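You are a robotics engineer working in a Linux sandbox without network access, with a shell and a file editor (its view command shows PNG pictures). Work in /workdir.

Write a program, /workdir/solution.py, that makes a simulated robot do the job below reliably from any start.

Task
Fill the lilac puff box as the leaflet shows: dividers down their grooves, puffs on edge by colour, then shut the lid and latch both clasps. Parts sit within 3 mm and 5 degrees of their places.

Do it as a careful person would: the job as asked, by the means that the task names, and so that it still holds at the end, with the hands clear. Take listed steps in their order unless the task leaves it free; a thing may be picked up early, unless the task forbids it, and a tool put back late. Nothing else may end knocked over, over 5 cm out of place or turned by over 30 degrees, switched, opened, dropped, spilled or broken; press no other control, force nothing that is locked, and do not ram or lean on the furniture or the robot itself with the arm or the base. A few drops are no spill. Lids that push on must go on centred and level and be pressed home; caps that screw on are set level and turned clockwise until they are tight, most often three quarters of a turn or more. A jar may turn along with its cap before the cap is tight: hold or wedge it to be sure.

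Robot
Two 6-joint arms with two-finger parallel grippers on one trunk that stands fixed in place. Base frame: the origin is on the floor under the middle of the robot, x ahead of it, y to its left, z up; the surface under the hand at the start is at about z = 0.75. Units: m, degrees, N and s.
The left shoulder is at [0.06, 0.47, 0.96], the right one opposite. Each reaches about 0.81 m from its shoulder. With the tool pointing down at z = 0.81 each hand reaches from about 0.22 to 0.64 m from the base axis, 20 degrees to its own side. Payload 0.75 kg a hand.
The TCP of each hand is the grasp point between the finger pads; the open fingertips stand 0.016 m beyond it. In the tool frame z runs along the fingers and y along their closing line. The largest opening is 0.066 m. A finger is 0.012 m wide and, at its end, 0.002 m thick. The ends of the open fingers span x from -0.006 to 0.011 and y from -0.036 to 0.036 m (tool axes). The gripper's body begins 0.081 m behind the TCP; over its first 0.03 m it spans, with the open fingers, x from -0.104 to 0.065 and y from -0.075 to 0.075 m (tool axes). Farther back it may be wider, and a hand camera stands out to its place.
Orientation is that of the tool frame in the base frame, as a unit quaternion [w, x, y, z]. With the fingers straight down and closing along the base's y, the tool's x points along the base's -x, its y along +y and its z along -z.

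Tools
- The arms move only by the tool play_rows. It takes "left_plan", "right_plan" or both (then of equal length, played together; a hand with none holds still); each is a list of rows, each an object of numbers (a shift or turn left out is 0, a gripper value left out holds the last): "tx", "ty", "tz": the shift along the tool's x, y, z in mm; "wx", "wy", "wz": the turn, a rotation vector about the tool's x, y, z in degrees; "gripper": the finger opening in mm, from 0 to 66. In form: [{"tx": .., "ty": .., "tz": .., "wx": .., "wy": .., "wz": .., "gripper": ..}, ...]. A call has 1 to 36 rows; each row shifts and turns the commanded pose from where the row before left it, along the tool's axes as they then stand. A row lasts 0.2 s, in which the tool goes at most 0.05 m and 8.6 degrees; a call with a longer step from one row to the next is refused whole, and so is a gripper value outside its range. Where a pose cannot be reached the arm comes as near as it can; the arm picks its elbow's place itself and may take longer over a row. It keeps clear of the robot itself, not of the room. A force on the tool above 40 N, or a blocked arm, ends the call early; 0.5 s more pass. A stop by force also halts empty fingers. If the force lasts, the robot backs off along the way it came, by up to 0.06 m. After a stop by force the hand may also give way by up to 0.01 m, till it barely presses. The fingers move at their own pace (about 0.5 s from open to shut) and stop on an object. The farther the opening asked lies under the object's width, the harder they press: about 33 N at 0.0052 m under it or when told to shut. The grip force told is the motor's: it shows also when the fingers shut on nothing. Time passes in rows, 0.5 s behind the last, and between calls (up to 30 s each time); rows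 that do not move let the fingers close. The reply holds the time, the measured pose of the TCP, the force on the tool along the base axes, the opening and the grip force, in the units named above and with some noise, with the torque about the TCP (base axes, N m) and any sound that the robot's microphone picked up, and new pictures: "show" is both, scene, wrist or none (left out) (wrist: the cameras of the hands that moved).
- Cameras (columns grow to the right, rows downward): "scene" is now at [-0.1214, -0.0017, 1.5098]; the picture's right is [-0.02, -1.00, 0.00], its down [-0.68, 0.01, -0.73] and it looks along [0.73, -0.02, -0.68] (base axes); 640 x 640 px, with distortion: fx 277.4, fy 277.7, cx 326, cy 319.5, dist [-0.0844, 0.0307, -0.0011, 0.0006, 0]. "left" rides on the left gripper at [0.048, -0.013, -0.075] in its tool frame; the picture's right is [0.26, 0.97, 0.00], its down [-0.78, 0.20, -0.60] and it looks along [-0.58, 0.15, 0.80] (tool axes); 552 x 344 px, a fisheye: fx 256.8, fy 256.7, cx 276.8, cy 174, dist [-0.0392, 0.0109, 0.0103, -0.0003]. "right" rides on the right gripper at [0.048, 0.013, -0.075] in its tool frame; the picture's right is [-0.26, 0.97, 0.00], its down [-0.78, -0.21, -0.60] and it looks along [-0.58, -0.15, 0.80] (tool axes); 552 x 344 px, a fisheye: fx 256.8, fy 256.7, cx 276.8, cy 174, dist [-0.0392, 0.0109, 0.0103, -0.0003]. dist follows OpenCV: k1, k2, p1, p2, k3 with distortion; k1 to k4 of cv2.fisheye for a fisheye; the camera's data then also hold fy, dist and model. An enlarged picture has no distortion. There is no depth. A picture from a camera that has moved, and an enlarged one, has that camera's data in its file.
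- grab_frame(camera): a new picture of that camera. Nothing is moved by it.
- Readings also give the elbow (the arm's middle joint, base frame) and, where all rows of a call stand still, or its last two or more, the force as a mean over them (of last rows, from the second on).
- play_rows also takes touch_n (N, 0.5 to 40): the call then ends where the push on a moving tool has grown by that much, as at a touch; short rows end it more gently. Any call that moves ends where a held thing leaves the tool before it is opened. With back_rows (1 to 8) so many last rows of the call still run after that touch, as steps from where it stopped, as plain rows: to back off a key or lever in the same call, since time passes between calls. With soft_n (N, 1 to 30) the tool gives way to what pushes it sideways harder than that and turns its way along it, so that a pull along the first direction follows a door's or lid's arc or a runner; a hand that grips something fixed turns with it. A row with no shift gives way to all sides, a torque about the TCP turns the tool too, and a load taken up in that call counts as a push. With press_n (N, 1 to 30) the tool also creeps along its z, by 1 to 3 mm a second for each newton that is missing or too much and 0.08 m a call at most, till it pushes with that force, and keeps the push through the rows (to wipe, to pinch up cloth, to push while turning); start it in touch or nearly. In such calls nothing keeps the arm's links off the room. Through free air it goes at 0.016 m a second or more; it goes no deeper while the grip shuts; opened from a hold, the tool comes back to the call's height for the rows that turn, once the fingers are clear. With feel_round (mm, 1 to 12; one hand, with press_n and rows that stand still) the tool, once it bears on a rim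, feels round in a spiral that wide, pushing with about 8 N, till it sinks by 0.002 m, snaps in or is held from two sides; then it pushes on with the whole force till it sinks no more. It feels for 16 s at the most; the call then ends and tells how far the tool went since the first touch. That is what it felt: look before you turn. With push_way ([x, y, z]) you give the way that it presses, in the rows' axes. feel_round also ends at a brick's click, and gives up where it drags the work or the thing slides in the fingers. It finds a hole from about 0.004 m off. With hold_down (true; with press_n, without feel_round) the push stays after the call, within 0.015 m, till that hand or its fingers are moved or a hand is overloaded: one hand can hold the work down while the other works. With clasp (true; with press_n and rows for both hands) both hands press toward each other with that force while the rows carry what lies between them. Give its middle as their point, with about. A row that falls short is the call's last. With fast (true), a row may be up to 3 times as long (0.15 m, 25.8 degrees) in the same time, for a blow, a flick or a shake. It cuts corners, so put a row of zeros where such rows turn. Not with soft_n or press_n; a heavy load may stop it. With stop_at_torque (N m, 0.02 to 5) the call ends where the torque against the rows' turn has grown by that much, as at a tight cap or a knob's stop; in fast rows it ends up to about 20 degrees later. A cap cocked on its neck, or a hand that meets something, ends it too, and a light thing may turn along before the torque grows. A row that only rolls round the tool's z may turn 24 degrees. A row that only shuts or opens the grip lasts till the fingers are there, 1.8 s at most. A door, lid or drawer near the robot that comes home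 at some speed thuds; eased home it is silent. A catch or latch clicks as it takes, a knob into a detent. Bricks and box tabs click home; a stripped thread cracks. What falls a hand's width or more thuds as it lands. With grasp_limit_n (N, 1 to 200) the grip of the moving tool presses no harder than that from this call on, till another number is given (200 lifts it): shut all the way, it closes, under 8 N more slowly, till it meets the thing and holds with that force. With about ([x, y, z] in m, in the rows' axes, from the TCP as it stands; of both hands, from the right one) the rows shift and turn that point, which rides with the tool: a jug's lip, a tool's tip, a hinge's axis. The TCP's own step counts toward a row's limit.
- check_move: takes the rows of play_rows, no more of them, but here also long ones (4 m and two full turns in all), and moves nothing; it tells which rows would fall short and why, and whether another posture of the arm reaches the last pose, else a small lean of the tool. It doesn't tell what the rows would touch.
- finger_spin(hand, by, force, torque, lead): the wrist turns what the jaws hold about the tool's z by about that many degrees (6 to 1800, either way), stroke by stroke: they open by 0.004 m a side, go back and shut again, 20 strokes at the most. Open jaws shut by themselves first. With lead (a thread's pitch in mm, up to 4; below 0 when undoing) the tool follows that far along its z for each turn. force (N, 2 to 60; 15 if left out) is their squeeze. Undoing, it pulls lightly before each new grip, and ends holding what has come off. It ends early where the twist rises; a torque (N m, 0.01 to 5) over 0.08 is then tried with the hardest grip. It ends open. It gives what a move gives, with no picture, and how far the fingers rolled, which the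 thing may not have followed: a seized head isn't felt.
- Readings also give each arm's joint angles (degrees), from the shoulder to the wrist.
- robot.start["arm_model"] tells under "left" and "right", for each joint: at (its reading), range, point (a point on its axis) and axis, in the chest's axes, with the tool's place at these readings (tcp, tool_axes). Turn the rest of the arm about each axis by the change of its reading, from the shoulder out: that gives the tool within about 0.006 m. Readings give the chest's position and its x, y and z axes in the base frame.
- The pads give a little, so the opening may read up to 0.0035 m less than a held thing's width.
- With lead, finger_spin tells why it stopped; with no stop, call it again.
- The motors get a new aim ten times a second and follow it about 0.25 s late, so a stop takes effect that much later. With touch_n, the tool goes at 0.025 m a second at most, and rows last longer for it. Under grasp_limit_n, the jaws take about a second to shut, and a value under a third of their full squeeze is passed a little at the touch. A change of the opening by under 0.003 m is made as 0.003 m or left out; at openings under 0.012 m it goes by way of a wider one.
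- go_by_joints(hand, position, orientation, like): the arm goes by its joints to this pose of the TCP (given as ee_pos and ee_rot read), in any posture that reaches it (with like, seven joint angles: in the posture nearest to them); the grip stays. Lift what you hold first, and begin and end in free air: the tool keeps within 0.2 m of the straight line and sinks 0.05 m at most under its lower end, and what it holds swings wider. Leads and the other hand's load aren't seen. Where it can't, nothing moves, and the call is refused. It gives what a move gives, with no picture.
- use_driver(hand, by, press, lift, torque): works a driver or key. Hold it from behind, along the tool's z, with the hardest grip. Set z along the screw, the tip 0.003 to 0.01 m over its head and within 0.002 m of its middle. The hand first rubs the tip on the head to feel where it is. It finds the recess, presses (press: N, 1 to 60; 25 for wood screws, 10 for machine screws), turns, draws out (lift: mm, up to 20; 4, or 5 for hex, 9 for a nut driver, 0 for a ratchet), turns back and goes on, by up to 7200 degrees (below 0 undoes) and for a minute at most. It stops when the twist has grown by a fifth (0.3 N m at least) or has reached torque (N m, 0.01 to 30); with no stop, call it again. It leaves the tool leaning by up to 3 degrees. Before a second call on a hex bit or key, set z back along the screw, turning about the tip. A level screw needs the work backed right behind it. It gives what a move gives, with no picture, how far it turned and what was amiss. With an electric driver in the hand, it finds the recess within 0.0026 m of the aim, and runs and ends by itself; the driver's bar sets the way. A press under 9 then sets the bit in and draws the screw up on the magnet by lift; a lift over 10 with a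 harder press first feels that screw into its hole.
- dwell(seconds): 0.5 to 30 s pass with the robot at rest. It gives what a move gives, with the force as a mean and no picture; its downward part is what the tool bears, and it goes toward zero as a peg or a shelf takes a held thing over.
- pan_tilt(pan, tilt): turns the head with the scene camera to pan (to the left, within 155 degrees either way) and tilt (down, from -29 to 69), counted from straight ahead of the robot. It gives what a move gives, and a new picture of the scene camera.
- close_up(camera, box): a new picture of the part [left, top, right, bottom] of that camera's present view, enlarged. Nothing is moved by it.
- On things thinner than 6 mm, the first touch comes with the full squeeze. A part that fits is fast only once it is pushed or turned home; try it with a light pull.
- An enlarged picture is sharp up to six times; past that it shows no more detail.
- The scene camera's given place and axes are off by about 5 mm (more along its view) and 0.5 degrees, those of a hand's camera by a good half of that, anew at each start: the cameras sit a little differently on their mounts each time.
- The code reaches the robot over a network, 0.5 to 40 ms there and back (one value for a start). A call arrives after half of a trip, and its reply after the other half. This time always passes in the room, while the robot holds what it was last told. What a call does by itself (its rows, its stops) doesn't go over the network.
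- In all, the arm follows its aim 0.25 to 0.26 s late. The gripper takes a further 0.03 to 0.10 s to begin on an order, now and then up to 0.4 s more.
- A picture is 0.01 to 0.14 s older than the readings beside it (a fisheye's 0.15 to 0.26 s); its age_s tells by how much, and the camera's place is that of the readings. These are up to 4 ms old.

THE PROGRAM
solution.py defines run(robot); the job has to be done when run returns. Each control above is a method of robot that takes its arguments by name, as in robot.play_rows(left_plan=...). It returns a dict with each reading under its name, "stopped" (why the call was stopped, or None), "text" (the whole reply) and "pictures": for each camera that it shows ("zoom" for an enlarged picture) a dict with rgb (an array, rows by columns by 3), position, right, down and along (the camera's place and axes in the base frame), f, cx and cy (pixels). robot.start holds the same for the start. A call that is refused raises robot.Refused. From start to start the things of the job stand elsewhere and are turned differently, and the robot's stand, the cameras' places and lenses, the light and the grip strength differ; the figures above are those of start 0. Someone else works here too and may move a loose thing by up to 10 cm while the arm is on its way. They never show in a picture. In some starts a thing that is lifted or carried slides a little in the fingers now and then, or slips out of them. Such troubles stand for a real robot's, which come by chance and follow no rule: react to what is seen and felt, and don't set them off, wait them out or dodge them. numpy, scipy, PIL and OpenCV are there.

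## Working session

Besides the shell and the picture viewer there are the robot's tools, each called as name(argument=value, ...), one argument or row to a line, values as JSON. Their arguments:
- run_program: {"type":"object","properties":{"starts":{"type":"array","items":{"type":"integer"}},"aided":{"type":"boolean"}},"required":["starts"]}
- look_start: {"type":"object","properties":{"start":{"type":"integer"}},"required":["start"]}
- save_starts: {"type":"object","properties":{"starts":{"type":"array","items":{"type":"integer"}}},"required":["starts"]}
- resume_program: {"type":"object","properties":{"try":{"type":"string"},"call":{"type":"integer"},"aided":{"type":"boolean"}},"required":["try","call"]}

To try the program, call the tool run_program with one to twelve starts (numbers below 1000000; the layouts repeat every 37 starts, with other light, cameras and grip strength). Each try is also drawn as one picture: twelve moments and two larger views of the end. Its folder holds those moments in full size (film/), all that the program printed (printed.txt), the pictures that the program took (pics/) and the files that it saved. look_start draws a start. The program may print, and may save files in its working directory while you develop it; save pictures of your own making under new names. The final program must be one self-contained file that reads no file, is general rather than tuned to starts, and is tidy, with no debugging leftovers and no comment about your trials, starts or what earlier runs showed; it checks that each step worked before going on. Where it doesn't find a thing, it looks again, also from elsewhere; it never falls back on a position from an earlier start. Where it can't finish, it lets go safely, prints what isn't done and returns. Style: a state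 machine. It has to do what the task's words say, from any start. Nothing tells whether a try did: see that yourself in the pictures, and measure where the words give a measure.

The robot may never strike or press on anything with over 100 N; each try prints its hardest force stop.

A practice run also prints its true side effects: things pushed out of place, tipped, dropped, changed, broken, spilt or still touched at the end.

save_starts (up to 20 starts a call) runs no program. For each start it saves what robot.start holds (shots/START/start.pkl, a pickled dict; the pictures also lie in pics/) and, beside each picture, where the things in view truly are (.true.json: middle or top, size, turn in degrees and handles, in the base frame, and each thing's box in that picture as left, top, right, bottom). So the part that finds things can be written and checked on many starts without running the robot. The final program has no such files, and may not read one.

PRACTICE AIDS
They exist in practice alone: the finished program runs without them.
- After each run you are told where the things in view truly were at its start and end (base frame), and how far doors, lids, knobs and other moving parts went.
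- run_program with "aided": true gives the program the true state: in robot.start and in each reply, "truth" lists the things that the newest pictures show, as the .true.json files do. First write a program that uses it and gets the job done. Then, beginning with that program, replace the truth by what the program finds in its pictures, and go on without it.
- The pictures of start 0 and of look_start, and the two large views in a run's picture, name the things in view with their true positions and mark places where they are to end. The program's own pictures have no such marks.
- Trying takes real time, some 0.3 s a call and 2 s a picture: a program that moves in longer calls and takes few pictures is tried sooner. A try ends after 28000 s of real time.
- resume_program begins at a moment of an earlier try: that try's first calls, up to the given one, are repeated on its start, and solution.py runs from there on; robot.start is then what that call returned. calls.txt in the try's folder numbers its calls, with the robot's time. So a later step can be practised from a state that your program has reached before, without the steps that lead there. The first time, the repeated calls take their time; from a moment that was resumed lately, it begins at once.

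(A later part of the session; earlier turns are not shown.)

```bash
cd /workdir && grep -n "DROP\|Trouble\|^AT\|^SEEN\|CORRECT\|stray \|grip \|reached\|width\|scan\|down\|STATE \(pass\|lay\|find\|pick\|scan\)" runs/052_start0/out.txt | cut -c1-150 | sed -n 1,95p
```

```text
26:DROP jump ('rack', 'fetch_divider') -27 96 mm -6 deg
29:Trouble: the rack does not show from above
40:DROP jump ('box', 'seat_divider') 39 47 mm -4 deg
113:STATE pass_puff call 171 t 254 goal 1
127:AT left 1 [-0.3 -0.1  5. ] [-0.3 -0.   0.3]
130:SEEN left 1 [-0.5 -0.2  0. ] [-0.8 -0.   0.4]
135:STATE pass_puff call 206 t 306 goal 0
149:AT left 0 [-0.4 -0.6  7.1] [-0.2 -0.2  0.2]
152:SEEN left 0 [-0.2 -0.8  0. ] [-0.8 -0.   0.2]
154:SEEN left 1 [-0.6 -0.3  0. ] [-1.1 -0.   0.2]
159:STATE pass_puff call 241 t 358 goal 3
175:AT left 3 [0.  0.9 8.5] [0.  0.1 0.4]
178:SEEN left 3 [0.8 1.  0. ] [-0.9 -0.   0.3]
183:STATE pass_puff call 281 t 416 goal 2
197:AT left 2 [-0.1  0.4  6.4] [-0.1 -0.4  0.3]
200:SEEN left 2 [1.  0.6 0. ] [-1.1  0.   0.1]
202:SEEN left 3 [0.9 0.8 0. ] [-1.7 -0.   0. ]
207:STATE pass_puff call 319 t 472 goal 5
227:AT left 5 [-0.8  0.1  7.5] [0.  0.2 0. ]
230:SEEN left 5 [ 1.8 -0.1  0. ] [-0.1  0.  -0.1]
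232:CORRECT 5 [ 1.8 -0.1  0. ] [-0.1  0.  -0.1]
234:    down [ 2.6  1.4 21.2] [ 0.  -4.2 -0.2]
242:AT left 5 [0.2 0.4 5.8] [ 0.1  0.1 -0.1]
245:SEEN left 5 [1.4 0.6 0. ] [ 0.1  0.  -0.1]
250:STATE pass_puff call 394 t 570 goal 4
256:DROP jump ('box', 'seat_puff') 31 51 mm 7 deg
265:STATE lay_aside call 422 t 613 goal 4
271:SEEN left 5 False
272:STATE find_puff call 431 t 628 goal 4
275:    stray [  1.  -30.9  31. ] [  0.2   1.7 179.5] [-0.01 -1.    0.02]
278:    stray [  1.4 -30.9  31. ] [-0.1  4.7 -0.3] [ 0.01  1.   -0.  ]
279:STATE pick_puff call 437 t 636 goal 4
280:    grip 6.1 58.5 [  2.3 -28.5  29.6] [ -4.1  -7.  -90.3] entry [  0.    -0.53 -15.76]
283:    stray [  1.1 -29.3  31. ] [-1.7  4.7 -0.4] [ 0.01  1.   -0.03]
284:    grip 4.5 60.6 [  1.4 -29.7  27.9] [ -6.1  -7.9 -90.2] entry [  0.    -0.05 -15.75]
287:    stray [  1.2 -29.1  31. ] [-1.5  4.7 -0.2] [ 0.    1.   -0.03]
288:    reached [-0.4  0.6  0.3] [-0.1 -0.2 -0. ]
289:    width 0.043
291:STATE pass_puff call 453 t 666 goal 5
294:Trouble: the offered puff does not show
300:STATE pass_puff call 466 t 695 goal 5
305:STATE pass_puff call 479 t 721 goal 5
320:AT left 5 [-1.2 -0.1  6.8] [-0.4  0.8  0. ]
323:SEEN left 5 [ 2.4 -1.3  0. ] [-0.3 -0.  -0.3]
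325:CORRECT 5 [ 2.4 -1.3  0. ] [-0.3 -0.  -0.3]
327:    down [ 3.9 -3.  27.6] [-0.8 -4.7 -0.5]
328:Trouble: the pink puff leaves the fingers no room
330:STATE find_puff call 519 t 782 goal 5
333:    stray [ 3.2 11.7 31. ] [-0.1 15.1 -1.1] [ 0.02  1.   -0.01]
336:    stray [ 3.4 11.1 31. ] [-36.3   0.3 175.3] [-0.02 -1.   -0.  ]
337:STATE pick_puff call 526 t 792 goal 5
338:    grip 6.1 56.7 [ 4.1 10.  27.3] [-13.    6.5  88.1] entry [ -0.     0.   -15.25]
341:    stray [ 0.3 12.2 31. ] [  36.4    0.6 -176. ] [ 0.01 -1.   -0.01]
342:    reached [-0.9 -0.2 -0.3] [-0.1 -0.2  0.1]
343:    width 0.0437
345:STATE pass_puff call 539 t 818 goal 5
353:SEEN left 0 [-0.1 -0.8  0. ] [1.2 0.  0.5]
355:SEEN left 1 [-0.1  0.3  0. ] [0.4 0.  0.3]
359:SEEN left 2 [1.5 3.  0. ] [ 0.1 -0.  -0.2]
361:SEEN left 3 [ 3.7 -3.9  0. ] [ 0.1 -0.  -0. ]
362:STATE pass_puff call 559 t 858 goal 5
376:AT left 5 [-0.7  0.6  8.8] [0.6 0.4 0.3]
379:SEEN left 5 [0.5 1.3 0. ] [-0.4 -0.   0.5]
381:CORRECT 2 [1.5 3.  0. ] [ 0.1 -0.  -0.2]
384:    down [ 2.8 -1.5 20.7] [-0.1 -4.1  0.3]
385:Trouble: the purple puff leaves the fingers no room
387:STATE find_puff call 596 t 911 goal 5
390:    stray [ 0.9 77.3 31. ] [-0.6 15.2  0.1] [-0.    1.   -0.01]
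393:    stray [ 1.  77.4 31. ] [ -18.7    0.1 -178.9] [ 0. -1. -0.]
394:STATE pick_puff call 603 t 921 goal 5
395:    grip 4.6 57.3 [ 0.3 78.9 28.2] [  8.3   8.2 -89.6] entry [  0.     0.24 -15.47]
398:    stray [ 0.4 75.5 30.9] [ 18.7   7.5 178.1] [-0.   -1.    0.08]
399:    reached [-1.4 -0.4  0.3] [-0.1 -0.2 -0. ]
400:    width 0.0437
402:STATE pass_puff call 616 t 946 goal 2
410:SEEN left 0 [-0.2 -1.1  0. ] [ 0.3 -0.   0.2]
412:SEEN left 1 [-0.3  0.2  0. ] [0.4 0.  0.1]
416:SEEN left 3 [ 3.3 -4.   0. ] [-0.1 -0.  -0.1]
420:SEEN left 5 [-0.1  1.6  0. ] [0.4 0.  0.4]
421:STATE pass_puff call 639 t 987 goal 2
437:AT left 2 [-0.   0.6  7.3] [-0.2 -0.2  0.1]
440:SEEN left 2 [5.5 0.3 0. ] [ 0.1  0.  -0.2]
442:SEEN left 3 [ 3.2 -3.9  0. ] [-0.  -0.  -0.1]
444:CORRECT 2 [5.5 0.3 0. ] [ 0.1  0.  -0.2]
446:    down [ 5.8 -1.1 19.3] [-0.  -4.3  0.1]
452:AT left 2 [ 0.3 -0.1  6.6] [ 0.3  0.  -0.1]
455:SEEN left 2 [0.9 0.3 0. ] [-1.8 -0.   1. ]
457:SEEN left 3 [ 4.  -4.5  0. ] [-1.7  0.   0.1]
459:CORRECT 3 [ 4.  -4.5  0. ] [-1.7  0.   0.1]
461:    down [ 5.5 -0.  24. ] [-0.5 -4.5 -0.1]
462:Trouble: the purple puff leaves the fingers no room
464:STATE find_puff call 698 t 1066 goal 2
467:    stray [1369.9  471.5   25.4] [ 32.3 -23.   28.6] [-0.55  0.73  0.4 ]
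468:Trouble: the left arm cannot reach [1.58 0.4  0.9 ]
474:STATE find_puff call 709 t 1086 goal 2
```

```bash
cd /workdir && sed -n '256,272p;463,468p' runs/052_start0/out.txt | cut -c1-170; echo; grep -n "DROP\|Trouble\|^AT\|^SEEN\|CORRECT\|stray \|grip \|reached\|width\|scan\|down\|heard\|STATE \(pass\|lay\|find\|pick\|scan\)" runs/052_start13/out.txt | cut -c1-150 | awk '/green puff has left/{f=1} f' | head -64
```

```text
DROP jump ('box', 'seat_puff') 31 51 mm 7 deg
  103 l box NO  s 0.02 n 2 moved [ 0.   2.1 -0.1] tip [ -1.4  29.  124.6] [-0.5 -3.6 -0.1]
  104 l box ok {'wide': True} s 0.47 n 76 moved [-24.1 -11.9  -7. ] tip [ 27.5  10.9 219.1] [ -0.  -11.    7.2]
  105 l box ok  s 0.50 n 66 moved [-1.9  4.5  0.2] tip [ -2.8  28.8 122.6] [-0.1 -3.1  0.4]
  105    held ok s 0.68 n 51 by [-0.2 -0.   0.3] [0.  0.  0.2] at [ -3.4  28.9 104.1] [0.5 0.8 0.2]
    ribbon -9.496567939428061
STATE drop_puff call 420 t 611 goal 4
  106 l box ok  s 0.46 n 42 moved [0.9 1.2 0. ] tip [ 1.2 25.1 90.5] [-1.6 -6.9 -0. ]
  106    held ok s 0.78 n 59 by [-1.3  1.   0.8] [2.3 0.  1.1] at [ 0.5 25.8 72.9] [ 1.3 -1.3  1. ]
STATE lay_aside call 422 t 613 goal 4
  107 l rack ok  s 0.99 n 84 moved [-0.7  0.8  0. ] tip [ -1.2  75.6 129.9] [-2.2 -4.9 -1. ]
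  107    held ok s 0.77 n 58 by [-1.8 -0.4 -2.2] [-0.9  0.  -0.6] at [-101.1  306.6  110.1] [-0.1  0.8 -1.4]
STATE check_puffs call 427 t 622 goal 4
  108 l box ok  s 0.55 n 77 moved [-4.   5.9 -0.3] tip [ -0.6   8.3 121. ] [ 0.6 -3.2  0.2]
  108    spot pink puff s 0.31 n 18 False
SEEN left 5 False
STATE find_puff call 431 t 628 goal 4
STATE regroup call 696 t 1064 goal 2
STATE find_puff call 698 t 1066 goal 2
  175 l box ok  s 0.92 n 195 moved [ 1.4  6.4 -0.7] tip [ 56.6  28.8 205. ] [ -0.6  -9.6 -34.4]
  175    spot purple puff s 0.98 n 50 [1472.3  303.3  -17.5] [ 31.1 -24.4  23.5]
    stray [1369.9  471.5   25.4] [ 32.3 -23.   28.6] [-0.55  0.73  0.4 ]
Trouble: the left arm cannot reach [1.58 0.4  0.9 ]

329:Trouble: the green puff has left the fingers
331:STATE find_puff call 511 t 729 goal 9
334:    stray [  10.9 -230.3   44.1] [  0.1   0.3 170.9] [-0.16 -0.99  0.  ]
337:    stray [  10.  -231.2   44. ] [ -2.4  -0.5 170.9] [-0.16 -0.99 -0.01]
338:STATE pick_puff call 517 t 738 goal 9
339:    grip 0.2 26.6 [  10.4 -234.2   60.8] [ 0.7  3.1 -9.1] entry [0. 0. 0.]
342:    stray [  11.  -231.4   43. ] [ -2.4  -0.1 170.7] [-0.16 -0.99 -0.  ]
343:    reached [-0.8 -0.  -0.4] [-0.1 -0.2  0.2]
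344:    width 0.0096
356:AT right 9 [ 0.2 -0.5  6.9] [0.2 0.  0.1]
359:SEEN right 8 [1.7 0.  0. ] [ 1.6  0.  -0. ]
361:SEEN right 9 [ 3.8 -1.1  0. ] [ 1.2 -0.   0.2]
363:CORRECT 8 [1.7 0.  0. ] [ 1.6  0.  -0. ]
365:    down [ 2.1 -0.9 22.7] [ 0.2 -4.1  0.1]
366:Trouble: the green puff leaves the fingers no room
368:STATE find_puff call 556 t 791 goal 9
371:    stray [  1.3 -80.2  40.5] [32.6 -2.2  0.6] [-0.02  0.84  0.54]
374:    stray [  0.4 -56.2  31. ] [3.  0.8 0.6] [-0.01  1.    0.05]
375:STATE pick_puff call 565 t 814 goal 9
376:    grip 5.4 62.0 [  0.5 -55.9  29.6] [  8.3 -11.5  90.3] entry [ -0.     0.01 -15.56]
379:    stray [ -0.8 -59.4  30.9] [5.3 0.9 2. ] [-0.03  1.    0.09]
380:    reached [ 1.5 -1.7 -0.2] [0.  0.1 0.2]
381:    width 0.0453
383:STATE pass_puff call 578 t 838 goal 8
392:SEEN left 4 False
394:SEEN left 5 False
395:STATE lay_aside call 593 t 867 goal 8
398:STATE find_puff call 599 t 878 goal 8
401:    stray [ 2.7 25.5 67.7] [17.  -2.7  0.4] [-0.01  0.96  0.29]
404:    stray [-0.2 13.2 31. ] [-1.  -0.3 -0.2] [ 0.    1.   -0.02]
405:STATE find_puff call 606 t 889 goal 8
408:    stray [-0.2 31.  31. ] [-0.9 -2.7  0.4] [-0.01  1.   -0.02]
411:    stray [-0.4 31.1 31. ] [-1.3 -0.5  0.1] [-0.    1.   -0.02]
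415:SEEN left 4 [0.9 0.4 0. ] [-0.   0.   0.3]
417:SEEN left 5 [ 1.1 -0.2  0. ] [-0.6 -0.   0. ]
421:SEEN left 6 [0.8 0.5 0. ] [0.  0.  0.2]
423:SEEN left 7 [ 1.8 -0.4  0. ] [-0.3 -0.   0.1]
427:SEEN left 9 [1.5 1.6 0. ] [-1.7  0.1 -5.5]
429:CORRECT 7 [ 1.8 -0.4  0. ] [-0.3 -0.   0.1]
432:    down [ 3.9  3.1 22.5] [ 0.6 -4.3  0. ]
433:Trouble: the yellow puff leaves the fingers no room
435:STATE find_puff call 635 t 936 goal 8
438:    stray [ 0.6 -8.9 39.5] [ 39.9  45.1 155.6] [-0.08 -0.83  0.55]
441:    stray False False
442:STATE scan_table call 643 t 954 goal 8
443:    scan ['[510.4  25.6 790. ] [0. 0. 0.]', '[478.9 175.  790. ] [0. 0. 0.]']
444:STATE find_puff call 647 t 966 goal 8
447:    stray [ 307.8 -164.8   26.3] [-27.3  25.4 175.2] [-0.06 -0.96  0.27]
450:    stray False False
451:STATE scan_table call 654 t 985 goal 8
452:    scan ['[509.6  23.8 790. ] [0. 0. 0.]', '[478.3 173.6 790. ] [0. 0. 0.]']
453:STATE find_puff call 658 t 994 goal 8
456:    stray [ 307.  -164.7   26.4] [  5.3  22.4 174.5] [-0.06 -0.97  0.25]
459:    stray False False
460:STATE scan_table call 665 t 1012 goal 8
461:    scan ['[511.6  26.1 790. ] [0. 0. 0.]', '[479.6 175.8 790. ] [0. 0. 0.]']
462:STATE find_puff call 669 t 1021 goal 8
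465:    stray [ 307.7 -165.1   26.3] [ 34.9  22.8 168.7] [-0.05 -0.96  0.28]
468:    stray False False
469:STATE scan_table call 676 t 1039 goal 8
470:    scan ['[510.3  25.6 790. ] [0. 0. 0.]', '[478.4 174.8 790. ] [0. 0. 0.]']
471:STATE find_puff call 680 t 1048 goal 8
474:    stray [ 307.8 -165.    26.3] [  5.6  23.9 174.6] [-0.06 -0.96  0.27]
477:    stray False False
```

```bash
cd /workdir && ls && cat build.sh && wc -l src/*.py && cat src/job.py
```

```text
__pycache__
build.sh
dev.py
ed.py
fitbox.py
fitfinger.py
fitfinger2.py
fitfinger3.py
fitpuff.py
fitwood.py
lib.py
mont.py
old
pics
r60.sh
r65.sh
reach.py
rec.sh
runs
shots
sim.py
solution.py
src
start0
stats.py
stats2.py
t1.py
t10.py
t11.py
t12.py
t13.py
t14.py
t15.py
t16.py
t17.py
t18.py
t19.py
t2.py
t20.py
t21.py
t22.py
t23.py
t24.py
t25.py
t26.py
t27.py
t28.py
t29.py
t3.py
t30.py
t31.py
t32.py
t33.py
t34.py
t35.py
t36.py
t37.py
t38.py
t39.py
t4.py
t40.py
t41.py
t42.py
t43.py
t44.py
t45.py
t46.py
t47.py
t48.py
t49.py
t5.py
t50.py
t51.py
t52.py
t52b.py
t53.py
t54.py
t55.py
t56.py
t57.py
t58.py
t59.py
t6.py
t60.py
t61.py
t62.py
t63.py
t64.py
t65.py
t66.py
t67.py
t68.py
t7.py
t8.py
t9.py
v
#!/bin/bash
cd /workdir; cat src/geo.py src/track.py src/things.py src/arm.py $(for f in "$@"; do echo src/$f.py; done) > solution.py; python -m py_compile solution.py
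   355 src/arm.py
    63 src/dbg.py
    49 src/dev_arm.py
   288 src/geo.py
   997 src/job.py
    15 src/kin_test.py
   172 src/log.py
    15 src/p1.py
     7 src/p10.py
    22 src/p11.py
     3 src/p12.py
    15 src/p13.py
    13 src/p2.py
    16 src/p3.py
    23 src/p4.py
    31 src/p5.py
    19 src/p6.py
    55 src/p7.py
    31 src/p8.py
    52 src/p9.py
     2 src/r1.py
     2 src/s15.py
     2 src/s18.py
   576 src/things.py
   193 src/track.py
    42 src/x1.py
    26 src/x2.py
    58 src/x3.py
    66 src/x4.py
    77 src/x5.py
    22 src/x6.py
    41 src/x7.py
    52 src/x8.py
    15 src/y0.py
  3415 total

# ---------------------------------------------------------------- the job

CRUISE = 0.125
TILTS = range(0, 45, 4)
TRAY_RIBBON = -95.0
MEETING_TILTS = (78, -25)
LOOSE = np.r_[0.003, 0.003, 0.002, np.radians([2, 0.01, 3]), 0.05]
SEATED = np.r_[0.004, 0.002, 0.0004, np.radians([2, 0.01, 2]), 0.05]
OFFERED = np.r_[0.013, 0.013, 0.009, np.radians([1.5, 0.01, 4])]
OFFERED_ANYHOW = np.r_[0.007, 0.007, 0.007, np.radians([4, 0.01, 4])]
FALLEN = np.r_[0.003, 0.003, 0.003, np.radians([5, 0.01, 5]), 0.03]
ANYHOW = np.r_[0.015, 0.015, 0.005, np.radians([15, 0.01, 15])]
NEARLY = np.r_[0.008, 0.008, 0.004, np.radians([5, 0.01, 5])]
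SEEN_NEARER = 0.001
SIGHT_SLOPE = 0.75
PUFF_TOLERANCE = 0.0015
LONE_PUFF = 0.0115
STRADDLE = 0.062
LATCHED = 0.064


class Stuck(Exception):
    """A step has failed too often to go on."""


def raised(T, height):
    """A frame moved straight up or down to a height over the table."""
    return shift(z=TABLE + height - T[2, 3]) @ T


def pinch(P, tilt):
    """The tool pose that holds a puff at P by the top of its faces."""
    return hand_at(P @ shift(z=PUFF_GRIP), tilt)


def effort(arm, tilt, *frames, liked=5):
    """How awkward it is for an arm to work at and above frames with its wrist tilted toward the robot."""
    poses = [hand_at(raised(T, height), tilt) for T in frames for height in (0.04, CRUISE)]
    return ((tilt - liked) / 8) ** 2 + 1000 * arm.strain(*poses)


def easiest(arms, *frames):
    """The arm and the tilt that serve some frames best."""
    return min(product(arms, TILTS), key=lambda way: effort(*way, *frames))


def straddle(B, k, arm, lean, x, z):
    """The tool pose with one fingertip at x and z before a clasp of a box at B, and the other over its lid."""
    side = SIDE[arm.name]
    return hand_at(B @ shift(x, CLASPS[k] + 0.003 * side, z) @ turn('y', -18) @ shift(STRADDLE / 2) @ turn('z', -90 * side), lean)


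def latching(arms, B, k):
    """The least effort of latching a clasp of a box at B, with its arm and lean."""
    ways = [(lean / 10 + 1000 * arm.strain(straddle(B, k, arm, lean, -0.069, 0.116), straddle(B, k, arm, lean, -0.065, 0.047)),
             arm, lean) for arm in (arms if k == 0 else arms[::-1]) for lean in (10, 20, 30, 40)]
    return min(ways, key=lambda way: way[0])


def sighted(eye, T, height):
    """A frame slid along the line of sight to a height over the table."""
    return pose(T[:3, :3], eye + (T[:3, 3] - eye) * (TABLE + height - eye[2]) / (T[2, 3] - eye[2]))


def off_flat(ribbon):
    """The turn about its axis by which a puff misses standing on a flat of its rim."""
    return ribbon % FACET - FACET / 2


class Job:
    """The states are methods, each of which returns the next one."""

    def __init__(self, robot):
        self.robot = robot
        self.arms = self.left, self.right = Arm(robot, 'left'), Arm(robot, 'right')
        self.box, self.rack, self.tray = Box(), Rack(), Tray()
        self.arm, self.goal = self.left, None
        self.strays, self.doubts, self.first_scene, self.surveyed = [], set(), None, False
        self.attempts = Counter()

    def run(self):
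        state = self.begin
        while state:
            try:
                state = state()
            except Stuck as stuck:
                print('Giving up:', stuck)
                state = self.finish
            except (Trouble, self.robot.Refused) as trouble:
                state = self.note(trouble)

    def note(self, trouble):
        print('Trouble:', trouble)
        self.attempts['trouble'] += 1
        if isinstance(trouble, Strayed):
            self.strays.insert(0, trouble)
            self.doubt_puffs(trouble.place, 0.09)
        else:
            self.surveyed = False
        return self.regroup if self.attempts['trouble'] <= 25 else self.finish

    def spend(self, step, limit):
        """Counts an attempt at a step."""
        self.attempts[step] += 1
        if self.attempts[step] > limit:
            raise Stuck('%s has failed %d times' % (step, limit))
        return self.attempts[step]

    # ------------------------------------------------------------ getting about and looking

    def other(self, arm):
        return self.left if arm is self.right else self.right

    def park(self, arm, far=False):
        rest = shift(0.25, 0.55 * SIDE[arm.name], 1.02) if far else shift(0.3, 0.4 * SIDE[arm.name], 1.0)
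        if arm.tool[1, 3] * SIDE[arm.name] < abs(rest[1, 3]) - 0.03 or arm.tool[2, 3] < 0.95:
            arm.rise(CRUISE)
            arm.travel(rest @ DOWN)

    def use(self, arm):
        """Makes an arm the working one and takes the other out of its way."""
        self.arm = arm
        self.park(self.other(arm))
        return arm

    def look(self, thing, half=0.95, needed=True):
        """Updates where a thing and the held part are; returns the picture."""
        view = self.arm.picture(half)
        if not self.arm.locate(thing, view) and needed:
            raise Trouble('the %s is not where it was' % thing.name)
        if self.arm.part:
            self.arm.inspect(view)
        return view

    def approach(self, thing, goal):
        """Brings the hand over a thing, to the tool pose goal(), and looks."""
        arm = self.arm
        arm.rise(CRUISE)
        arm.head_for(thing)
        if thing.name in arm.offsets:
            arm.travel(goal())
            with suppress(Trouble):
                return self.look(thing)
        self.overlook(thing)
        arm.travel(goal())
        return self.look(thing)

    def head_picture(self, turn_no):
        """A picture of the table with both arms out of the way, from one of three angles."""
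        for arm in self.arms:
            self.park(arm, far=True)
        pan, tilt = [(0, 52), (8, 47), (-8, 56)][turn_no % 3]
        scene = View(self.robot.pan_tilt(pan=pan, tilt=tilt)['pictures']['scene'])
        uv = np.clip(scene.project(corners_of((0.2, 0.75), (-0.55, 0.62), (0.78,))), 0, scene.w - 1)
        return View(self.robot.close_up(camera='scene', box=[int(k) for k in (*uv.min(0), *uv.max(0))])['pictures']['zoom'])

    def overlook(self, thing):
        """Finds a thing afresh from high above it."""
        arm, above = self.arm, thing.pose @ shift(z=0.22)
        inward = unit((shoulder(arm.name) - above[:3, 3]) * [1, 1, 0])
        poses = [hand_at(pose(p=d * inward) @ above, tilt) for d in np.arange(0, 0.2, 0.01) for tilt in (10, 0)]
        arm.rise(CRUISE)
        arm.travel(min(poses, key=lambda T: arm.strain(T)))
        view = arm.picture(1.0, -0.3)
        if not arm.locate(thing, view, wide=True):
            raise Trouble('the %s does not show from above' % thing.name)
        if thing is self.tray and not thing.colours:
            thing.sort_colours(view, arm.tool @ arm.mount)

    # ------------------------------------------------------------ states: beginning, choosing and ending

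    def begin(self):
        for arm in self.arms:
            if not arm.calibrate(arm.lens):
                arm.calibrate(View(self.robot.grab_frame(camera=arm.name)['pictures'][arm.name]))
        return self.survey

    def regroup(self):
        """After a trouble: sees what the hands still hold, and frees an empty one from what it may touch."""
        for arm in self.arms:
            arm.recover()
            arm.check_hold()
        for arm in self.arms:
            tips = arm.tool @ TIP
            if tips[2, 3] < TABLE + 0.08:
                self.doubt_puffs(tips, 0.03)
            if not arm.part and arm.squeeze > 2:
                arm.grip(0.066 if arm.width > WIDE else arm.width + 0.01)
            if not arm.part and np.linalg.norm((tips - self.other(arm).tool @ TIP)[:3, 3]) < 0.1:
                arm.withdraw(arm.tool @ shift(z=-0.07))
        return self.choose

    def survey(self):
        """Finds the things on the table with the head camera; after a trouble, from another angle each time."""
        scene, things = self.head_picture(self.attempts['trouble']), [self.tray, self.box, self.rack]
        self.first_scene = self.first_scene or scene
        for n, thing in enumerate(things):
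            found = find_on_table(scene, thing, things[:n])
            if found is not None and (thing.pose is None or apart(found, thing.pose) > 0.02):
                thing.pose = thing.home = found
                for arm in self.arms:
                    arm.offsets.pop(thing.name, None)
            if thing.pose is None:
                raise Trouble('the %s does not show in the head camera' % thing.name)
        self.surveyed = True
        return self.choose

    def choose(self):
        """Picks the next step of the leaflet."""
        box = self.box
        if not self.surveyed:
            return self.survey
        for arm in self.arms:
            if arm.part:
                self.arm = arm
                return self.carry_divider if isinstance(arm.part, Divider) else self.carry_puff
        self.strays.sort(key=lambda stray: stray.laid)
        if self.strays and not self.strays[0].laid:
            return self.find_divider if isinstance(self.strays[0].part, Divider) else self.find_puff
        if self.doubts:
            return self.check_puffs
        if len(box.dividers) < len(GROOVES):
            return self.fetch_divider
        if not box.puffs and not self.attempts['room']:
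            return self.make_room
        if self.misplaced():
            return self.lift_misplaced
        if self.strays:
            return self.find_puff
        if len(box.puffs) < len(PLACES):
            return self.fetch_puff
        if box.lid:
            return self.shut_lid
        return self.latch if len(box.latched) < len(CLASPS) else self.finish

    def finish(self):
        """Puts back what a hand still holds, takes the hands clear and tells what is left."""
        for arm in self.arms:
            with suppress(Trouble, self.robot.Refused):
                arm.recover()
                if arm.part:
                    self.put_back(self.use(arm))
            with suppress(Trouble, self.robot.Refused):
                arm.recover()
                self.park(arm)
        box = self.box
        seated = [k for k, T in box.puffs.items() if k not in self.doubts and np.linalg.norm(T[:2, 3]) < 0.003]
        left = {'dividers to set in': len(GROOVES) - len(box.dividers), 'puffs to set in place': len(PLACES) - len(seated),
                'lid to shut': int(box.lid > 0), 'clasps to latch': len(CLASPS) - len(box.latched)}
        undone = ', '.join('%d %s' % (count, what) for what, count in left.items() if count)
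        print('Not done: ' + undone if undone else 'Done: the box is filled, shut and latched.')

    def put_back(self, arm):
        """Sets the held part down over a free slot of the arm's own stand; returns where."""
        stand = self.rack if arm is self.left else self.tray

        def above(way, height):
            over = stand.pose @ shift(*stand.slots[way[0]]) @ shift(z=height) @ turn('y', way[1])
            return over @ inv(arm.held) if arm.held[2, 2] < -0.5 else hand_at(over @ shift(z=0.025))

        def cost(way):
            free = min([0.07] + [apart(above(way, 0) @ arm.held, stray.place) for stray in self.strays])
            return arm.strain(above(way, 0.015), above(way, 0.08)) - free + 1e-5 * abs(way[1]) + (way[0] in stand.full)

        way = min(product(range(len(stand.slots)), (0, -FACET, FACET) if isinstance(arm.part, Puff) else (0,)), key=cost)
        self.approach(stand, lambda: above(way, 0.08))
        arm.glide(above(way, 0.015))
        arm.settle(above(way, 0.015), 0.0015, 2)
        arm.release(min(arm.width + 0.016, 0.066))
        return arm.tool @ arm.held

    # ------------------------------------------------------------ states: dividers

    def groove(self, k):
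        return self.box.pose @ shift(0, GROOVES[k], SEAT_HEIGHT)

    def divider_grip(self, arm, source, k):
        """The least effort of moving a divider into a groove, with its tilt and how far off the middle it grips."""
        return min((effort(arm, tilt, source @ shift(-back), self.groove(k) @ shift(-back), liked=12) + 250 * back, tilt, back)
                   for tilt in TILTS for back in (0, 0.015))

    def fetch_divider(self):
        """Fills the grooves from the right; one that the left arm can't reach well is served by way of a nearer one."""
        box, rack = self.box, self.rack
        k = max(set(range(len(GROOVES))) - box.dividers)
        if box.name not in self.left.offsets:
            self.use(self.left)
            self.overlook(box)
        slot = max(rack.full)

        def cost(j):
            onward = 1 + self.divider_grip(self.right, self.groove(j), k)[0] if j < k else 0
            return onward + (j not in box.dividers) * (1 + self.divider_grip(self.left, rack.pose @ shift(*rack.slots[slot]), j)[0])

        j = min(range(k, -1, -1), key=cost)
        if j in box.dividers:
            self.use(self.right)
            self.pull_divider(box, shift(0, GROOVES[j], SEAT_HEIGHT), k)
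            box.dividers.discard(j)
        else:
            self.use(self.left)
            self.pull_divider(rack, shift(*rack.slots[slot]), j)
            rack.full.discard(slot)
        return self.seat_divider

    def pull_divider(self, thing, slot, k):
        arm, self.goal = self.arm, k
        tilt, back = self.divider_grip(arm, thing.pose @ slot, k)[1:]

        def above(height):
            return hand_at(thing.pose @ slot @ shift(-back, 0, DIVIDER_GRIP + height), tilt)
< truncated lines 448-851 >
...     if colour == part.colour:
                part.blank(view, inv(view.T) @ P)
        return sorted(part.patches(view), key=lambda T: apart(T, place))

    def sight(self, stray, half, wide):
        """Updates the place of a stray puff from a picture, sought anywhere in it or only nearby; tells whether it showed."""
        view, part = self.view_of(stray.place, half), stray.part
        guesses = [sighted(view.T[:3, 3], patch @ stance, floor + part.height(stance))
                   for patch in self.patches(part, view, stray.place)[:3]
                   for stance in part.stances for floor in (0.003, 0.02, 0.05)]
        seen = self.arm.spot(part, guesses if wide is ANYHOW else [stray.place], view, FALLEN, wide)
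        if seen is not None:
            resting = self.box.floor(seen[:3, 3]) + part.height(seen)
            stray.place = seen if seen[2, 3] - TABLE > resting + 0.006 else sighted(view.T[:3, 3], seen, resting)
        log('    stray', seen is not None and fmt(inv(self.box.pose) @ stray.place), seen is not None and self.box.pose[:3, :3].T @ seen[:3, 1])
        return seen is not None

    def find_puff(self):
        """Looks down on where a puff was last known, from high up and then from nearer."""
        stray = self.strays[0]
        part = stray.part = Puff(stray.part.colour)
        self.spend('fetching back a ' + part.name, 14)
        for height, half in ((0.29, 0.9), (0.23, 0.6)):
            self.seek_with(stray.place)
            self.peer(stray.place, height)
            if not self.sight(stray, half, ANYHOW):
                return self.scan_table
        k = min(self.free_places(part.colour), key=lambda k: apart(self.place(k), stray.place))
        off = inv(self.place(k)) @ stray.place
        near = np.all(np.abs(off[:3, 3] - (0, -0.003 * (-1) ** k, 0)) < (0.022, 0.006, 0.006))
        if near and abs(off[1, 1]) > 0.98 and not self.attempts['no room for puff %d' % k]:
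            self.box.puffs[k] = shift(*off[:2, 3])
            self.doubts.add(k)
            self.strays.pop(0)
            return self.choose
        return self.pick_puff

    def find_divider(self):
        """Looks down from two sides on where a divider was last known, and after a miss round about there."""
        stray, box, rack = self.strays[0], self.box, self.rack
        self.spend('fetching back a divider', 12)
        spread = 0.07 * (len(stray.searched) % 4 > 0)
        centre, views = raised(shift(*RANDOM.normal(size=2) * spread) @ stray.place, 0.02), []
        stray.searched.append(stray.place)
        self.seek_with(centre)
        for y in (-0.055, 0.055):
            self.peer(shift(y=y) @ centre, 0.26)
            views.append(self.view_of(centre, 0.9))
        seats = [(self.groove(k), box.dividers, k) for k in range(len(GROOVES))]
        seats += [(rack.pose @ shift(*slot), rack.full, k) for k, slot in enumerate(rack.slots)]
        free = [seat for seat, filled, k in seats if k not in filled and apart(seat, centre) < 0.15]
        found = [(quality - 0.8 * apart(P, stray.place) - 0.1 * sum(apart(P, Q) < 0.015 for Q in stray.searched[1:]), P)
                 for quality, P in LooseDivider().sightings(views, free)
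                 if quality > 0.75 and all(k not in filled or np.linalg.norm((P - seat)[:3, 3]) > 0.014 for seat, filled, k in seats)]
        if not found:
            return self.choose
        P = stray.place = max(found, key=lambda sighting: sighting[0])[1]
        log('    stray', fmt(inv(box.pose) @ P), box.pose[:3, :3].T @ P[:3, 1])
        for seat, filled, k in seats:
            off = np.abs(inv(seat) @ P)
            if np.all(off[:3, 3] < (0.012, 0.004, 0.004)) and np.diag(off).min() > np.cos(np.radians(4)):
                filled.add(k)
                self.strays.pop(0)
                return self.choose
        return self.pick_divider

    def scan_table(self):
        """Seeks a stray's colour with the head camera, first where there was none at the start."""
        stray, before = self.strays[0], self.first_scene
        view = self.head_picture(self.spend('seeking a ' + stray.part.name, 7) - 1)
        stray.laid = False
        stray.searched.append(stray.place)
        spent = stray.searched + [P for colour, P in self.known_puffs() if colour == stray.part.colour]
        fresh = [T for T in self.patches(stray.part, view, stray.searched[0]) if all(apart(T, P) > 0.025 for P in spent)]
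        fresh.sort(key=lambda T: apart(T, self.tray.pose) > 0.13 and bool(sample(stray.part.colouring(before), before.project([[T[:3, 3]]])) > 0.5))
        log('    scan', [fmt(T) for T in fresh])
        stray.place = fresh[0] if fresh else shift(*RANDOM.normal(size=2) * 0.05) @ stray.searched[0]
        self.strays.append(self.strays.pop(0))
        return self.choose

    def room(self, points, place):
        """How far points near a place are from the table and from all that is on it; foam gives a little."""
        gaps = [points[..., 2] - TABLE] + [thing.gap(apply(inv(thing.pose), points), (inv(thing.pose) @ place)[:3, 3])
                                           for thing in (self.box, self.rack, self.tray) if apart(thing.pose, place) < 0.3]
        gaps += [Puff.gap(apply(inv(P), points)) + 0.0015 for _, P in self.known_puffs() if apart(P, place) < 0.09]
        return np.min(gaps, 0)

    def best_grip(self, arm, part, place, like=None):
        """The opening and the tool's poses that take a part with the most room round the fingers, if possible like another pose."""
        def lack(gaps):
            return np.maximum(2.5 - 1000 * gaps.min(1), 0) ** 2

        def ranked(kind, u):
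            u = u[:, kind(place, u)[2][:, 2, 2] < -0.65]
            openings, entries, goals, poor = kind(place, u)
            coming, there = hand_points(entries, openings), hand_points(goals, openings)
            cost = poor[:, 0] + 8 * (1 + goals[:, 2, 2]) + 0.7 * lack(part.gap(apply(inv(place), coming)))
            cost += lack(np.minimum(self.room(coming, place), self.room(there, place)))
            if like is not None:
                cost += 3 * (3 - np.sum(goals[:, :3, :3] * like[:3, :3], (1, 2)))
            ways = [(cost[n] + 1000 * arm.strain(goals[n], goals[n] @ shift(z=-0.09)) + 0.4 * inverse(arm.name, goals[n])[5] ** 2,
                     u[:, n], openings[n, 0], entries[n], goals[n]) for n in np.argsort(cost)[:400]]
            return sorted(ways, key=lambda way: way[0])[:15]

        best = []
        for kind in (part.by_faces, part.by_rim):
            ways = ranked(kind, RANDOM.uniform(-1, 1, (7, 3000, 1)))
            for spread in (0.25, 0.1) * bool(ways):
                u = np.repeat(np.stack([way[1] for way in ways], 1), 40, 1)
                ways = ranked(kind, np.clip(u + spread * RANDOM.normal(size=u.shape) * RANDOM.random((1, u.shape[1], 1)), -1, 1))
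            best += ways[:1]
        best = min(best, key=lambda way: way[0], default=(np.inf,))
        if best[0] > 50:
            raise Trouble('the fingers have no room round the %s' % part.name)
        log('    grip %.1f %.1f' % (best[0], 1000 * best[2]), fmt(inv(self.box.pose) @ best[4] @ TIP @ DOWN), 'entry', 1000 * (inv(best[4]) @ best[3])[:3, 3])
        return best[2:]

    def reach_for(self, stray, look):
        """Plans a grip, looks from just before it, plans anew if the part shows otherwise, and goes in; returns the opening."""
        arm, goal = self.arm, None
        for _ in range(3):
            planned = stray.place
            opening, entry, goal = self.best_grip(arm, stray.part, planned, goal)
            high = entry @ shift(z=-0.08)
            arm.rise(CRUISE)
            arm.grip(opening)
            arm.travel(raised(high, max(CRUISE + 0.016, high[2, 3] - TABLE)))
            arm.glide(high, entry @ shift(z=-0.03), step=0.02)
            look()
            if np.linalg.norm((stray.place - planned)[:3, 3]) < 0.003 and abs(stray.place[:3, 1] @ planned[:3, 1]) > 0.99:
                break
        entry, goal = (pose(p=(stray.place - planned)[:3, 3]) @ T for T in (entry, goal))
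        arm.settle(entry @ shift(z=-0.03), 0.0015, 2)
        self.doubt_puffs(stray.place, 0.05)
        arm.glide(entry, goal, step=0.006)
        arm.settle(goal, 0.001, 2)
        log('    reached', fmt(inv(goal) @ arm.tool))
        return opening

    def draw_back(self, opening):
        """Leaves the place of a stray, with it if the fingers hold it."""
        arm = self.arm
        log('    width', arm.width)
        self.strays[0].laid = False
        if arm.part:
            self.strays.pop(0)
        else:
            arm.grip(opening)
        arm.withdraw(arm.tool @ shift(z=-0.06))
        arm.rise(CRUISE)

    def pick_puff(self):
        stray, arm = self.strays[0], self.arm
        puff, k = stray.part, self.free_places(stray.part.colour)[0]
        opening = self.reach_for(stray, lambda: self.sight(stray, 0.8, NEARLY))
        self.goal, puff.placer, puff.drift = k, self.placer(k).name, (0.0003, 0)
        puff.tilt = easiest([self.placer(k)], self.place(k))[1]
        if opening > WIDE:
            arm.take_by_rim(puff, stray.place)
        else:
            arm.take(puff, pose((arm.tool @ DOWN @ turn('y', puff.tilt))[:3, :3], stray.place[:3, 3]), LONE_PUFF)
        self.draw_back(opening)
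        if arm.part and arm.by_rim:
            seen = arm.spot(puff, [arm.tool @ arm.held @ turn('x', a) for a in (0, -20, 20, -40, 40)], arm.picture(), FALLEN)
            arm.held = arm.held if seen is None else inv(arm.tool) @ seen
        return self.choose

    def pick_divider(self):
        stray, arm = self.strays[0], self.arm
        loose = stray.part = LooseDivider()

        def look():
            quality, P = loose.match(self.view_of(stray.place, 0.8), stray.place, 0.4 * loose.doubt, 14)
            log('    stray %.2f' % quality, fmt(inv(stray.place) @ P))
            if quality < 0.45:
                stray.place = stray.searched[0]
                raise Trouble('the divider does not show from nearer')
            stray.place = loose.on_table(P)

        opening = self.reach_for(stray, look)
        if opening > WIDE:
            arm.take_by_edges(loose, stray.place)
        else:
            arm.take(Divider(), stray.place @ turn('x', 180 * (stray.place[:3, 2] @ arm.tool[:3, 2] > 0)))
        self.draw_back(opening)
        if arm.part and not arm.by_rim:
            arm.inspect(arm.picture())
        return self.choose

    # ------------------------------------------------------------ states: lid and clasps

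    def lid_sweep(self, arm, tilt, first, last):
        """Tool poses that go down beside the open lid's end, under it, and with it over its top."""
        side = SIDE[arm.name]
        angles = np.array([165, 150, 130, 110, 90, 75, 60, 45, 30])
        clear = np.interp(angles, (30, 60, 130), (0.01, 0.014, 0.018))
        points = [(0.12, 0.165, 0.12), (0.12, 0.16, 0.06), (0.12, 0.155, 0.03), (0.12, 0.117, 0.03)]
        points += [apply(lid_pose(a), (-0.017, 0.117, 0.0692 + c)) for a, c in zip(angles, clear)]
        headings = np.interp([180] * 4 + list(angles), (60, 150), (last, first))
        return [hand_at(self.box.pose @ flat_pose(x, side * y, z, side * h), tilt) for (x, y, z), h in zip(points, headings)]

    def shut_lid(self):
        """Lifts the lid by its end with the shut fingers and carries it over its top."""
        box = self.box
        self.spend('shutting the lid', 4)

        def cost(way):
            arm, tilt, first, last = way
            unusual = (58 - tilt) / 2 + ((first + 62) / 12) ** 2 + ((last + 80) / 15) ** 2 + 3 * (arm is self.right)
            return unusual + 1000 * arm.strain(*self.lid_sweep(*way))

        way = min(product(self.arms, (58, 52), range(-94, -37, 8), (-70, -80, -92, -102)), key=cost)
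        log('LID', way[0].name, way[1:], cost(way))
        arm, end = self.use(way[0]), shift(0.03, 0.09 * SIDE[way[0].name], CRUISE)
        arm.grip(0.0, grasp_limit_n=200)
        self.approach(box, lambda: hand_at(box.pose @ end, easiest([arm], box.pose @ end)[1]))
        arm.travel(*self.lid_sweep(*way)[:2])
        self.look(box, needed=False)
        for T in self.lid_sweep(*way)[2:]:
            arm.glide(T)
        box.lid = 0
        arm.rise(0.16)
        return self.latch

    def latch(self):
        """Looks at a clasp and, while it stands out, swings it in with the near fingertip, above its lip where that can't jam."""
        box = self.box
        k = min(set(range(len(CLASPS))) - box.latched)
        arm, lean = latching(self.arms, box.pose, k)[1:]
        log('LATCH', k, arm.name, lean, latching(self.arms, box.pose, k)[0])

        def at(x, z):
            return straddle(box.pose, k, arm, lean, x, z)

        self.use(arm).rise(0.13)
        arm.head_for(box)
        arm.grip(0.066, grasp_limit_n=200)
        arm.travel(at(-0.069, 0.116))
        view = arm.picture()
        out = box.clasp_front(view, arm.tool @ arm.mount, CLASPS[k]) if arm.locate(box, view, wide=True) else None
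        log('    front', out)
        if out is None:
            box.lid = 0 if self.attempts['latching clasp 0'] else 180.0
            raise Trouble('no clasp shows at the front of the box')
        if out < LATCHED:
            box.latched.add(k)
            return self.choose
        press = min(21 + 3 * self.spend('latching clasp %d' % k, 5), 30)
        arm.grip(STRADDLE)
        arm.glide(at(-0.067, 0.076), step=0.02)
        self.look(box, needed=False)
        arm.settle(at(-0.067, 0.076), 0.0015, 2)
        arm.glide(at(-0.066, 0.064), at(-0.061, 0.054), step=0.003)
        self.squeeze_clasp(arm, press)
        arm.grip(0.066, grasp_limit_n=200)
        return self.latch

    def squeeze_clasp(self, arm, press):
        """Holds the lid down with the far finger and squeezes until the clasp clicks."""
        way = unit(unit((shoulder(arm.name) - arm.tool[:3, 3]) * [1, 1, 0]) * 0.25 + self.box.pose[:3, 0] * 0.1 - [0, 0, 1])
        tips = apply(arm.tool @ TIP, [(0, s * STRADDLE / 2, 0) for s in (-1, 1)])
        pivot = pose(self.box.pose[:3, :3], tips[tips[:, 2].argmax()])
        roll = row_of(inv(arm.tool) @ pivot @ turn('y', -1.1) @ inv(pivot) @ arm.tool)
        opening, arm.clicks = STRADDLE, 0
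        with suppress(Trouble):
            arm.send([STILL] * 10, press_n=press, push_way=list(way @ arm.tool[:3, :3]))
            while not arm.clicks and opening > max(arm.width - 0.011, 0.044):
                opening -= 0.003
                arm.send([dict(roll, gripper=1000 * opening), STILL])
        with suppress(Trouble):
            for limit in (8, 2):
                arm.send([STILL] * 3, grasp_limit_n=limit)
            height = arm.tool[2, 3]
            for _ in range(5):
                arm.send([row_of(pose(p=-0.003 * way @ arm.tool[:3, :3]))] * 4)
                if arm.tool[2, 3] > height + 0.003:
                    break
        arm.lose_track()


def run(robot):
    Job(robot).run()
```

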